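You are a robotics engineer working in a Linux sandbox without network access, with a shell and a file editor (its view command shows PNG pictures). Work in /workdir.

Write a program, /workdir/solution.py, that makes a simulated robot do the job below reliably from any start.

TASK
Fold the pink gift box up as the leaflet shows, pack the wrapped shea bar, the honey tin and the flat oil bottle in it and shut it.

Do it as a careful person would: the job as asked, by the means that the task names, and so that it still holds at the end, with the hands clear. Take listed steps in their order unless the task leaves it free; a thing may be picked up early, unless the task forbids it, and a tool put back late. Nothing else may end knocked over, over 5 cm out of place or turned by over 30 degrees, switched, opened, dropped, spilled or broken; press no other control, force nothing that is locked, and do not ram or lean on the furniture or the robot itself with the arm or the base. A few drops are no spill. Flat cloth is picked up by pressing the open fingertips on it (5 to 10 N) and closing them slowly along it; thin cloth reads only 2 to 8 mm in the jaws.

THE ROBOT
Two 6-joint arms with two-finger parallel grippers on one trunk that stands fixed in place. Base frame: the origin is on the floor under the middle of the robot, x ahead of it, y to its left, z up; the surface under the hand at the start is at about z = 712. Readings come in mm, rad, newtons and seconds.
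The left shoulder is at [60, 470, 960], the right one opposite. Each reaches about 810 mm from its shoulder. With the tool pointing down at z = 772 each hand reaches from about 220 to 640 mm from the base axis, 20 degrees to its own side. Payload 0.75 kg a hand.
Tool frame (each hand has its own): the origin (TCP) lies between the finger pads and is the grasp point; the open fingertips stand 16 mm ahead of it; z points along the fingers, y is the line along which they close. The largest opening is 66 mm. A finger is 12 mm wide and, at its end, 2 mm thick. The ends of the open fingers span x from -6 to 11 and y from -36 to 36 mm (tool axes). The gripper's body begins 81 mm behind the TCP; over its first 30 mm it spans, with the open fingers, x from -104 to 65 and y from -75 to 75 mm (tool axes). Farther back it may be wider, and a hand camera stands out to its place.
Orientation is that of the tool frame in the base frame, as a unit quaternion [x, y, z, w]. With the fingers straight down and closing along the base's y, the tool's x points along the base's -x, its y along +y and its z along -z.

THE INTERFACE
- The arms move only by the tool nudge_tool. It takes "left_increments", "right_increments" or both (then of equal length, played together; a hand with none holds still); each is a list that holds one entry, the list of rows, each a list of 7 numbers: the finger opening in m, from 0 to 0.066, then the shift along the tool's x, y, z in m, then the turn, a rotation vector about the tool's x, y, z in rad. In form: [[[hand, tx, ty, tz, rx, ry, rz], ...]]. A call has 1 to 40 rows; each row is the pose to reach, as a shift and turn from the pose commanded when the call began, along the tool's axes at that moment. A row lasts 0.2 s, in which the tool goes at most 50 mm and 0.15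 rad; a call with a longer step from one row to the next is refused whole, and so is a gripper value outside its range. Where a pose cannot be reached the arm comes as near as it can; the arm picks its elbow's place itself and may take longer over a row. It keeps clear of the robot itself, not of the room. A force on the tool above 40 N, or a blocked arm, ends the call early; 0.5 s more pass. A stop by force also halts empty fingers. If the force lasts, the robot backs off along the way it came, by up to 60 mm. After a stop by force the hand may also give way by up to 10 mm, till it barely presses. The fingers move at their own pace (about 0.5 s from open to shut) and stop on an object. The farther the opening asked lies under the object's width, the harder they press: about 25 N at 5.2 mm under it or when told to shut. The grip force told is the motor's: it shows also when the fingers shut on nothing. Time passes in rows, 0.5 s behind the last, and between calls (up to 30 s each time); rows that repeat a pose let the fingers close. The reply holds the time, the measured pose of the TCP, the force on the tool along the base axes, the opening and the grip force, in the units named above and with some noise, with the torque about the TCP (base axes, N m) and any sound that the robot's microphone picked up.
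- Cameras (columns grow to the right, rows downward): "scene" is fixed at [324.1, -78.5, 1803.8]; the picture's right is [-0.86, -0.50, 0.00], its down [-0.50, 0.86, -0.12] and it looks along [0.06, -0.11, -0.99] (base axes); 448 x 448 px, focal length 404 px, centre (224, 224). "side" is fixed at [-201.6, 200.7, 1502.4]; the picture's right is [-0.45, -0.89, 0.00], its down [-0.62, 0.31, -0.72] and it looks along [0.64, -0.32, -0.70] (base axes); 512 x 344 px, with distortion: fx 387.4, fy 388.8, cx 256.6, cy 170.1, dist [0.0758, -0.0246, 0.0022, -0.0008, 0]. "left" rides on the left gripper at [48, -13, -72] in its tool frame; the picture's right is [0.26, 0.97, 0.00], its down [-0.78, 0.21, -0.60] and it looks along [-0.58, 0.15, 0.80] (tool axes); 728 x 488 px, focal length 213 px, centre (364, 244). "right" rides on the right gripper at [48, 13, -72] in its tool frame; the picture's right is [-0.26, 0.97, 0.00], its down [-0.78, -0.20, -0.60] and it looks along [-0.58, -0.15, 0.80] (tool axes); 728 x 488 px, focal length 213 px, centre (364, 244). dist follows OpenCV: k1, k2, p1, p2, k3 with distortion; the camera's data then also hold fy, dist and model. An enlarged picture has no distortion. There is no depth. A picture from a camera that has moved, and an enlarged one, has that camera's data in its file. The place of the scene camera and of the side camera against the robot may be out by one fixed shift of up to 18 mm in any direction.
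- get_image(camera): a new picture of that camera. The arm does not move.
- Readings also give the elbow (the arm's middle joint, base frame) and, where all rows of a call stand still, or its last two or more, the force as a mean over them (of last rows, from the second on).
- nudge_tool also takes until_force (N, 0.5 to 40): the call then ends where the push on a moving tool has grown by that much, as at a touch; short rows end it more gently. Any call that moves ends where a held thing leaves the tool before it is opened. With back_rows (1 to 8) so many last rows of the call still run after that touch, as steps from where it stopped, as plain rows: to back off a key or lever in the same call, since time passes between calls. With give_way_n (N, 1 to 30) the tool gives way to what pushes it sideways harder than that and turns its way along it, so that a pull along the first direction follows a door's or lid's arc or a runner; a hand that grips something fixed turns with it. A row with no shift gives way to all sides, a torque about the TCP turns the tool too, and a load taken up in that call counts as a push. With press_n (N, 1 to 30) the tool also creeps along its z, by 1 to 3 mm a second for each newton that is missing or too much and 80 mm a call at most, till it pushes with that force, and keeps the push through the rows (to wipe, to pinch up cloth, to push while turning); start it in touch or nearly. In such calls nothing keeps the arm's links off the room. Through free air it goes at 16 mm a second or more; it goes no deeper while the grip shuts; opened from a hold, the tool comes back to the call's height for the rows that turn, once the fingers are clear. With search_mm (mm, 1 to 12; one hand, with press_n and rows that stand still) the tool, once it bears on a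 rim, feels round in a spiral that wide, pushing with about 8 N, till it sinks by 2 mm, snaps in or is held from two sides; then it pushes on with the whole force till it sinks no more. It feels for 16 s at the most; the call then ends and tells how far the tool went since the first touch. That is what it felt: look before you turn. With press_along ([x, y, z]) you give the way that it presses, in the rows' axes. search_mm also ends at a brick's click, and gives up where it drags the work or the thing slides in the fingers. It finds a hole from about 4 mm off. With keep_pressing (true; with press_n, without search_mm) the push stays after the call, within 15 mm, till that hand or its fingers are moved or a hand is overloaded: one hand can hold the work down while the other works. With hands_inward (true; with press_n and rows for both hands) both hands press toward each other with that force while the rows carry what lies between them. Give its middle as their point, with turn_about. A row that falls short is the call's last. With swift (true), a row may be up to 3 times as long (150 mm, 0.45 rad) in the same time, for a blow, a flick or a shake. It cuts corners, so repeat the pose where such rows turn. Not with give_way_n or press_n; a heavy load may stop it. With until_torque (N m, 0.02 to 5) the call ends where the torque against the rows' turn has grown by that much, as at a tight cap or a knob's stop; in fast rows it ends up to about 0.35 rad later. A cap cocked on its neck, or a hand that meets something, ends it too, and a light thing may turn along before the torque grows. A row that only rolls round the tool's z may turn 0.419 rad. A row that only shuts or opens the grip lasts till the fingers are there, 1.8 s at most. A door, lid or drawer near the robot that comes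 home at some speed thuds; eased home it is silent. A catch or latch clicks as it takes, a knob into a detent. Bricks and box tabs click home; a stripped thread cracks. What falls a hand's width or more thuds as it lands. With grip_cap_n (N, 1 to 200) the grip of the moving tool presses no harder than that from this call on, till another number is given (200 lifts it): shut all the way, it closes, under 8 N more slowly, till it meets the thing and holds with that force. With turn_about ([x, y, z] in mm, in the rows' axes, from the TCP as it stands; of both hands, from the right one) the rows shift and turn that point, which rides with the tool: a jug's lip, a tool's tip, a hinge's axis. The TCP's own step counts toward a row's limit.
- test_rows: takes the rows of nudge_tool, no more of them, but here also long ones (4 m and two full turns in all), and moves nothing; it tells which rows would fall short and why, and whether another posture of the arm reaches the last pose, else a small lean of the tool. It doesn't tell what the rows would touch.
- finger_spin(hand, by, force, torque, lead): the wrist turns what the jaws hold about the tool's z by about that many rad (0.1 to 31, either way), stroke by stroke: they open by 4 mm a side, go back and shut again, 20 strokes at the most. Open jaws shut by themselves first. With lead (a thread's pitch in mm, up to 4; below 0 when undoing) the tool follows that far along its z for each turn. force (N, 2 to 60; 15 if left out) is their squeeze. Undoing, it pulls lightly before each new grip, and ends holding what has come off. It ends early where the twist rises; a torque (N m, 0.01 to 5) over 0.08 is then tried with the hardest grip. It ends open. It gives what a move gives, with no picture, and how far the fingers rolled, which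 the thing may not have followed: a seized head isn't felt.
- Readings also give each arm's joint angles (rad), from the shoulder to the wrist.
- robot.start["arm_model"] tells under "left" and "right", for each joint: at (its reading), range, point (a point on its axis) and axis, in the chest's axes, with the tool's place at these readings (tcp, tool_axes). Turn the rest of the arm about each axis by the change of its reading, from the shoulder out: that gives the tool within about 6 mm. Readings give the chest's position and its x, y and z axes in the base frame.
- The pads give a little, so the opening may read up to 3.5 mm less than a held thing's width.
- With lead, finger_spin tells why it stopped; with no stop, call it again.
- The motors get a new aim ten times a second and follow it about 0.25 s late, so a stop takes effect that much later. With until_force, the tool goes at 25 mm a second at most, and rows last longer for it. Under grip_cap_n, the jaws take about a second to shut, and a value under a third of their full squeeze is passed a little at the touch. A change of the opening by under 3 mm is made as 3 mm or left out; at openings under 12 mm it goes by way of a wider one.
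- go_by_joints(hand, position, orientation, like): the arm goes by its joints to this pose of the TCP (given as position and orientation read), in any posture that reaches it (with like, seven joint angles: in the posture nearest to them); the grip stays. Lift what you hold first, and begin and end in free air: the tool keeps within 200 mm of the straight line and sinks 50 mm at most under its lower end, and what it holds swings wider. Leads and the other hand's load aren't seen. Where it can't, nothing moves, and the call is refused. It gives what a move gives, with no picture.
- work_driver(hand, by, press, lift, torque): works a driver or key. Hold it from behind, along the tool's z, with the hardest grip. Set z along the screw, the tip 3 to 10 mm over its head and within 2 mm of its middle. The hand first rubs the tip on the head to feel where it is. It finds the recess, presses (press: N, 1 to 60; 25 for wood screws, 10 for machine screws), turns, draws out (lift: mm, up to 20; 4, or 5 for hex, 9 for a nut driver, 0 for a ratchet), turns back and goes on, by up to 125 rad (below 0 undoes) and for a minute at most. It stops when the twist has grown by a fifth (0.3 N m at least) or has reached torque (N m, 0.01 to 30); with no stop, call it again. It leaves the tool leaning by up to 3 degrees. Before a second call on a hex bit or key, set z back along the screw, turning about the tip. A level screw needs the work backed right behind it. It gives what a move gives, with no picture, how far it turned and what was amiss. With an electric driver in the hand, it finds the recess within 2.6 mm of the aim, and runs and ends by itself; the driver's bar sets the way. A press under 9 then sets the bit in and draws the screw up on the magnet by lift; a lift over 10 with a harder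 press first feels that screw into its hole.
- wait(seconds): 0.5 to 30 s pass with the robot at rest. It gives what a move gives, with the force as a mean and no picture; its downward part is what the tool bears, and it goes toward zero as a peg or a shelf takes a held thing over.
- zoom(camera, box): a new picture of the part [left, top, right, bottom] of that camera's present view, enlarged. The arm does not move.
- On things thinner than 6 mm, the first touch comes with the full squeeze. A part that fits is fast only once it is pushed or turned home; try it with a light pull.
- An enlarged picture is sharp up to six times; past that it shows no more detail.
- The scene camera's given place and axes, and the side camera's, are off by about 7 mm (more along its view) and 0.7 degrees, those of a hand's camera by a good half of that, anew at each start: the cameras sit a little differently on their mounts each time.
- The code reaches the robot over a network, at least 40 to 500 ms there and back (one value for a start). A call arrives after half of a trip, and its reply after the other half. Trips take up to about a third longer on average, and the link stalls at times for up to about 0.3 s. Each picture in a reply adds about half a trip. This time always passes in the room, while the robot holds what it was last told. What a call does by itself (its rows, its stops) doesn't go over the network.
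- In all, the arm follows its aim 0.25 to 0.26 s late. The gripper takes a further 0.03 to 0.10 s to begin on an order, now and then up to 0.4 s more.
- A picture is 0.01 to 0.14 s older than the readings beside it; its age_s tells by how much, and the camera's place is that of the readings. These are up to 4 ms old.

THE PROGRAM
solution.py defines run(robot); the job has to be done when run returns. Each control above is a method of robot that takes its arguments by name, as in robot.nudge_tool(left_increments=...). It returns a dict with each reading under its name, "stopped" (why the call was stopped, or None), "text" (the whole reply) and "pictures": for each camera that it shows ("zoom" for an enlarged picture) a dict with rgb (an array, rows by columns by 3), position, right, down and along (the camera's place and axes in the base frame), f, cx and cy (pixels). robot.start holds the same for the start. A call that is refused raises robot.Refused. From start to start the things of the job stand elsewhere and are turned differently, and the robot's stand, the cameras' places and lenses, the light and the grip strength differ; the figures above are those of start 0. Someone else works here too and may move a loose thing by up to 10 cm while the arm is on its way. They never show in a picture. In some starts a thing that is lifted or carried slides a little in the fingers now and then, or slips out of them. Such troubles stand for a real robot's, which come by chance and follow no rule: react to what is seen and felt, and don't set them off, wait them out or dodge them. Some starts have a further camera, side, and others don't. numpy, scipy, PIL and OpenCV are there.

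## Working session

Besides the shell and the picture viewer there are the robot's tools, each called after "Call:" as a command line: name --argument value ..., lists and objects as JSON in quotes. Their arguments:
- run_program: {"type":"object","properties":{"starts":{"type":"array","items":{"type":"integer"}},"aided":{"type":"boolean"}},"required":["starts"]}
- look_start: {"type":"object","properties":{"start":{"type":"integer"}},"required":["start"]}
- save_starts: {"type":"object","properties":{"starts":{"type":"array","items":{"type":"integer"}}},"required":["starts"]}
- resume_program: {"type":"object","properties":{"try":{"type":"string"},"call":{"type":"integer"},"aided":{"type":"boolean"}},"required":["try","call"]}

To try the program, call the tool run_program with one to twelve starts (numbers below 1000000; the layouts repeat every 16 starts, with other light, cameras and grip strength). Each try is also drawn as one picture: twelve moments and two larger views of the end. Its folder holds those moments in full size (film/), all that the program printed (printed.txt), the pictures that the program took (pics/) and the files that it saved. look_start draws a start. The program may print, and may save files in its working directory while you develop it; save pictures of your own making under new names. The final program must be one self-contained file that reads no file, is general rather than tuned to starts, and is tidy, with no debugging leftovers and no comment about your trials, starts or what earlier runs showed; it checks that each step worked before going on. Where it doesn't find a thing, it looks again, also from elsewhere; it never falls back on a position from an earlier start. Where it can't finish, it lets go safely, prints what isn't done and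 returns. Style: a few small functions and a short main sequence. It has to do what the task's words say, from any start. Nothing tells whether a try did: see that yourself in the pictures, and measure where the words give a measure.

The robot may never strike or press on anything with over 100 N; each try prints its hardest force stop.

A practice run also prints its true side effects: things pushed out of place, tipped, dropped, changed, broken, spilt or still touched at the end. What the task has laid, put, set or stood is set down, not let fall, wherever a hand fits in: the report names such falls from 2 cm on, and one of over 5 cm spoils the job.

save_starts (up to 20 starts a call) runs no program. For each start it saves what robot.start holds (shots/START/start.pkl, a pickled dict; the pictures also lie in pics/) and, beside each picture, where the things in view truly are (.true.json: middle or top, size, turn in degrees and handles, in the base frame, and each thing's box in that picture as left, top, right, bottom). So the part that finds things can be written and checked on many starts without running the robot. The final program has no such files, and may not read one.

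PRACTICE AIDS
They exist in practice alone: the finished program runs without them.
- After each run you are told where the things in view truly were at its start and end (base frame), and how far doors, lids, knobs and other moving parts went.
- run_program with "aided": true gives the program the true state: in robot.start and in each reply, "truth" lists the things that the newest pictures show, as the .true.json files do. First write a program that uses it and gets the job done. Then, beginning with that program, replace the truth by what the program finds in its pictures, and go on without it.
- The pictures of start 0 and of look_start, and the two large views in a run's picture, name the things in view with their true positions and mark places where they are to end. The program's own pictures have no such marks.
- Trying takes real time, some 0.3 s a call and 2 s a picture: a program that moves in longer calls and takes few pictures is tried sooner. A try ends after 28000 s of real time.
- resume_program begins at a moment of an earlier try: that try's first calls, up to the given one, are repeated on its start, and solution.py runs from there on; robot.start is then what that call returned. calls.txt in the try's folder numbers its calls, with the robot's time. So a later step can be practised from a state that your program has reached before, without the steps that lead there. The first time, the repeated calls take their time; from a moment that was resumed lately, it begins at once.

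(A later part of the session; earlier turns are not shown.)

```bash
cd /workdir; cat src/g_look.py src/h_carry.py
```

```text
# ---- Looking ---------------------------------------------------------------------------------------------------------

LEANS = np.array([lean(side, tilt, roll) for tilt in (0, 20, 40) for side in range(0, 360, 45 if tilt else 360)
                  for roll in range(0, 360, 30)])


def outlook(arm, target, far, swing, tilt, roll):
    """The pose from which a hand's camera sees a target from that far, above its fingers."""
    R = lean(azimuth(arm.points[1] - target) + swing, tilt, roll)
    return target - R @ (far * unit([-0.08, 0, 1]) + arm.eye), R, 0


def in_sight(arm, eye, points):
    """For each lean of the hand, the share of the points that show above the fingers."""
    x, y, z = ((points - eye) @ LEANS).T
    rise = (0.97 * x - 0.26 * arm.side * y) / np.maximum(z, 1)
    return np.mean((-0.38 < rise) & (rise < 0.2) & (abs(y) < 1.2 * z) & past_deck(eye, points - eye)[:, None], axis=0)


def outlooks(rig, arm, wanted, around, slant=0 * UP):
    """Poses within reach that show the wanted points at about that slant, and many of those around; the best first."""
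    effort, rated = 0.1 * np.linalg.norm(turn_of(arm.aim[1].T @ LEANS), axis=1), []
    for far, x, y in product((400, 340, 280), (0, -0.3, 0.3), (0, -0.3, 0.3)):
        eye = wanted.mean(0) + far * unit(UP + slant + [x, y, 0])
        merits = 2 * in_sight(arm, eye, wanted) + 1.5 * in_sight(arm, eye, around) - effort
        merits -= 3 * abs(slant[:2] @ [x, y]) + 0.3 * np.hypot(x, y) + far / 600
        rated += [(merit, (eye - R @ arm.eye, R, 0)) for merit, R in zip(merits, LEANS)]
    return (pose for _, pose in sorted(rated, key=lambda entry: -entry[0])
            if arm.stretch(pose) < 0.97 and gap([pose], [rig.other(arm).aim]) > 50 and arm.room([pose]) > 0.1)


def view_of(rig, arm, wanted, around, slant=0 * UP, choice=0):
    """Takes a picture of the wanted points from the best pose, or from a later choice."""
    poses = list(islice(outlooks(rig, arm, wanted, around, slant), choice + 1))
    if not poses:
        raise Failed(f"the {arm.name} camera cannot be brought there")
    rig.travel(arm, *poses[-1])
    return rig.picture(arm)


def find_box(rig):
    """Searches the whole table for the box, with the scene camera and, failing that, with the hands' cameras."""
    for arm in (None, rig.right, rig.left):
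        if arm:
            rig.park(rig.other(arm))
            rig.travel(arm, *outlook(arm, np.array([380, 100 * arm.side - 100, TABLE]), 450, 0, 25, 90 * arm.side))
        view = rig.picture(arm) if arm else rig.overview(400, -120, 420)
        rig.tracker.search(view, range(0, 360, 4))
        if rig.tracker.fit([view]):
            return
    raise Failed("the box is not to be seen")


def look(rig, arm, *loose):
    """Measures anew where the box lies and how far the named creases stand; returns the box."""
    for choice in (0, 20, 0, 50):
        box = rig.box
        faces = dict(zip(box.frames(), box.faces()[::2]))
        wanted = np.vstack([faces[name] for name in loose or faces])
        way = loose and box.way(*((-1, 0) if "lid" in loose else PANELS[loose[0]][2]))
        slants = [-0.7 * way, 0.45 * way] if loose else [0 * UP]
        views = [view_of(rig, arm, wanted, box.rims()[::8], slant, choice) for slant in slants]
        rig.tracker.loosen(loose)
        if rig.tracker.update(views, loose):
            return rig.box
        if choice == 20 and not rig.other(arm).push.any():
            find_box(rig)
    raise Failed("the box's edges are not to be made out")


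def calibrate(rig):
    """Finds the flat blank, and learns from views of it how far each arm's readings are off."""
    find_box(rig)
    for arm in rig.arms:
        seen = 0
        for far, swing, tilt, roll in ((380, 0, 20, 90), (300, 35, 35, 180), (300, -35, 35, 270), (330, 0, 25, 0),
                                       (260, -20, 15, 225), (260, 20, 15, 45), (340, 0, 30, 315), (340, 0, 25, 135)):
            target = rig.box.at(0, 60) + [0, 60 * arm.side, 0]
            poses = [outlook(arm, target, far, swing, tilt + more, roll) for more in (0, 10, 20)]
            poses = [pose for pose in poses if arm.room([pose]) > 0.1]
            if poses and seen < 6:
                rig.travel(arm, *poses[0])
                seen += rig.tracker.update([rig.picture(arm)])
        if seen < 3:
            raise Failed(f"the {arm.name} camera does not show the blank")
        rig.park(arm)


def find_items(rig):
    """Finds the things from above, and those that don't show there with the left hand's camera."""
    view = rig.overview(440, 10, 400)
    rig.tracker.loosen(())
    rig.tracker.update([view])
    missing = [item for item in rig.items if not item.find(view, np.array([450, 10]), 320, rig.items)]
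    for spot in ((380, 130), (380, -20), (550, 130), (530, -20), (400, -170)):
        if missing:
            target = np.array([*spot, TABLE])
            closer = view_of(rig, rig.left, target[None], target + [(x, y, 0) for x, y in disc(90)])
            missing = [item for item in missing if not item.find(closer, target, 160, rig.items)]
    if missing:
        raise Failed(f"the {missing[0].name} is not to be seen")
    return view


# ---- Carrying --------------------------------------------------------------------------------------------------------

def grip_pose(place, yaw, tilt, sideways, grip):
    """Fingers on both sides of a thing on the table, tilted about the line along which they close."""
    R = spin(UP, yaw) @ spin([0, 1, 0], sideways) @ spin([1, 0, 0], tilt) @ axes(-UP, np.array([1, 0, 0]))
    return np.r_[place, TABLE + 13 + 0.3 * abs(sideways)] + 6 * R[:, 2], R, grip


def clearance(pose, points):
    """How far fingers and hand keep from the points, and the hand from low things on the table."""
    tip, R, grip = pose
    x, y, z = ((points - tip) @ R).T
    fingers = np.max([z, abs(y) - grip / 2 - 2 + 0.4 * z, x - 8, 0.36 * z - x - 9], axis=0)
    body = np.max([z + 78, abs(y) - 75, x - 62, -x - 107], axis=0)
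    return min(fingers.min(), body.min(), (tip + (BODY - TIP) @ R.T)[:, 2].min() - TABLE - 22)


def obstacles(rig, item):
    """Points on the box and on the other things to pack."""
    tops = [rim(other.footprint())[:, :3] + (TABLE + 20) * UP for other in rig.items if other is not item]
    return np.vstack([rig.box.rims(), *tops])


def best_grip(arm, item, place, yaw, tilt, sideways, points):
    """A pose within reach and clear of the points that holds the thing there, at any turn if none is given."""
    yaws = [yaw] if yaw is not None and item.symmetry > 1 else azimuth(arm.points[1][:2] - place) + np.arange(0, 180, 30)
    for side in sorted({0, sideways, -sideways}, key=abs):
        poses = [grip_pose(place, y + flip, tilt, side, item.width + 7) for y in yaws for flip in (0, 180)]
        poses = [pose for pose in poses if arm.stretch(pose) < 1 and clearance(pose, points) > -1]
        merits = [min(arm.room([pose, (pose[0] + 60 * UP, *pose[1:])]), 0.3, 0.1 + clearance(pose, points) / 50)
                  for pose in poses]
        if max(merits, default=0) > 0.04:
            return poses[np.argmax(merits)]
    return None


def plan_move(rig, item, goals):
    """The arm and its poses at both ends for moving a thing to the first goal (place, turn) that the least tilt reaches."""
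    points = obstacles(rig, item)
    tilts = sorted(product((0, 10, -10, 20, -20, 28, -28, 36, -36, 44), (0, 8)), key=lambda t: abs(t[0]) + 3 * t[1])
    for tilt, arm in product(tilts, rig.arms):
        pick = best_grip(arm, item, item.place, item.yaw, *tilt, points)
        for goal in goals if pick else ():
            put = best_grip(arm, item, *goal, *tilt, points)
            if put:
                return arm, pick, put
    return None


def sweep(box):
    """Points that the box covers on its way to the workplace, and where a finger comes at its front."""
    raised = Box(*SIDE_PLACE.origin[:2], SIDE_PLACE.yaw, {**box.angles, **dict.fromkeys(SIDES, 80)})
    boxes = [box.towards(SIDE_PLACE, share) for share in np.linspace(0, 1, 16)]
    boxes += [raised.towards(WORKPLACE, share) for share in (0.5, 1)]
    return np.vstack([b.cover() for b in boxes] + [WORKPLACE.at(x, -200)[:2] for x in (-54, 0)])


def distance(a, b):
    """The least distance between two sets of points."""
    return np.linalg.norm(np.atleast_2d(a)[:, None] - b, axis=2).min()


def free_spots(rig, view, item, taken):
    """Goals on the bare table, away from the points taken and from the other things, the nearest first."""
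    others = np.array([other.place for other in rig.items if other is not item])
    spots = [np.array(spot) for spot in product(range(260, 661, 20), range(-300, 281, 20))]
    spots = [spot for spot in spots if distance(spot, taken) > 68 and distance(spot, others) > 76]
    bare = view.bare(spots, 46)
    return [(spot, None) for spot in sorted(compress(spots, bare), key=lambda spot: np.linalg.norm(spot - item.place))]


def take(rig, arm, item, pose):
    """Makes sure from just above the thing that it still lies there, and grips it."""
    (tip, R, _), place, item.boxed = pose, item.place, False
    rig.travel(arm, tip + 48 * UP, R, 66)
    if not item.in_place(rig.picture(arm)):
        find_items(rig)
        if np.linalg.norm(item.place - place) > 5:
            raise Failed(f"the {item.name} is no longer where it was")
        rig.travel(arm, tip + 48 * UP, R, 66)
    rig.move(arm, tip + 28 * UP, R, min(66, item.width + 16), speed=12, hold=1)
    rig.guarded(arm, arm.line(tip, speed=6), rows=6)
    rig.move(arm, grip=0, hold=5, grip_cap_n=14)
    if not -6 < arm.width - item.width < 4:
        raise Failed(f"the {item.name} is not in the fingers")


def hugging(path, points):
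    """A path lifted just enough for the hand and what it holds to pass over the points."""
    def passes(tip, R, grip):
        under = points[np.linalg.norm((points - tip)[:, :2], axis=1) < 52, 2]
        return under.max(initial=TABLE) < tip[2] - 18 and clearance((tip, R, grip), points) > 0

    lifts = [next((z for z in range(0, 200, 5) if passes(tip + z * UP, R, grip)), 200) for tip, R, grip in path]
    steps = abs(np.arange(len(path))[:, None] - np.arange(len(path)))
    return [(tip + z * UP, R, grip) for z, (tip, R, grip) in zip((lifts - 12 * np.maximum(steps - 1, 0)).max(1), path)]


def set_down(rig, arm, item, pose):
    """Carries the thing low to its goal and lets go once it stands."""
    tip, R, grip = pose
    start, end = (np.r_[point[:2], TABLE + 30] for point in (arm.aim[0], tip))
    path = hugging([(start, *arm.aim[1:])] + arm.across(start, end, R, 0, speed=18), obstacles(rig, item))
    arm.push = 0 * UP
    rig.play({arm: arm.line(path[0][0], speed=7) + path + path[-1:]})
    if abs(arm.width - item.width) > 7:
        raise Failed(f"the {item.name} has slipped from the fingers")
    item.boxed = (abs(rig.box.local(tip[:2])) < 80).all()
    tip = tip + item.boxed * CARD * UP
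    rig.guarded(arm, arm.line(tip + 7 * UP, speed=8))
    if rig.touch(arm, tip, R, 0)[2] > 12:
        raise Stopped(f"the {item.name} has met something")
    arm.push = 0 * UP
    rig.move(arm, grip=grip, hold=3)
    rig.move(arm, arm.aim[0] + 30 * UP, speed=8)


def leaning(arm, point, ways, least):
    """The least lean from the given one on, towards the first side that allows it, at which the arm reaches a point."""
    poses = [lean(azimuth(way), tilt, roll) for way in ways for tilt in range(least, 46, 5) for roll in (180, 0)]
    return max(poses, key=lambda R: min(0.06, arm.room([(point + 40 * UP, R, 66), (point, R, 66)])))


def drag(rig, arm, point, way):
    """Slides what lies under a point a little way along the table, with the fingertips pressed on it and trailing."""
    rig.press(arm, point, leaning(arm, point, (way, arm.points[1] - point), 15), 20, 10)
    arm.push = arm.push + 6 * way  # what friction takes
    rig.move(arm, arm.aim[0] + 50 * way, speed=6)
    rig.withdraw(arm)


def relocate(rig, view, item, goals):
    """Moves a thing to one of the goals or, where no grip reaches both, first to a handier place."""
    move = plan_move(rig, item, goals)
    if not move:
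        spots = free_spots(rig, view, item, np.vstack([rig.box.cover(), item.place]))
        move = plan_move(rig, item, sorted(spots, key=lambda goal: np.linalg.norm(goal[0] - [400, 60]))[:60])
    if move:
        arm, pick, put = move
        take(rig, arm, item, pick)
        try:
            set_down(rig, arm, item, put)
        except Stopped:
            set_down(rig, arm, item, pick)
    else:
        arm = min(rig.arms, key=lambda arm: np.linalg.norm(arm.points[1][:2] - item.place))
        drag(rig, arm, np.r_[item.place, TABLE + 19], unit(np.r_[arm.points[1][:2] - item.place, 0]))


def clear_the_way(rig):
    """Sets aside the things that lie where the blank has to go."""
    for _ in range(8):
        view = find_items(rig)
        taken = sweep(rig.box)
        in_the_way = [item for item in rig.items if distance(rim(item.footprint())[:, :2], taken) < 22]
        if not in_the_way:
            return
        relocate(rig, view, in_the_way[0], free_spots(rig, view, in_the_way[0], taken))
    raise Failed(f"the {in_the_way[0].name} stays in the way")
```

```bash
cd /workdir; cat src/*.py > solution.py; python3 -m py_compile solution.py; python3 -m pyflakes solution.py 2>&1 | head; cp solution.py dev/solution_104.py; cp -r src dev/src_104
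```

```text
python3.13: No module named pyflakes
```

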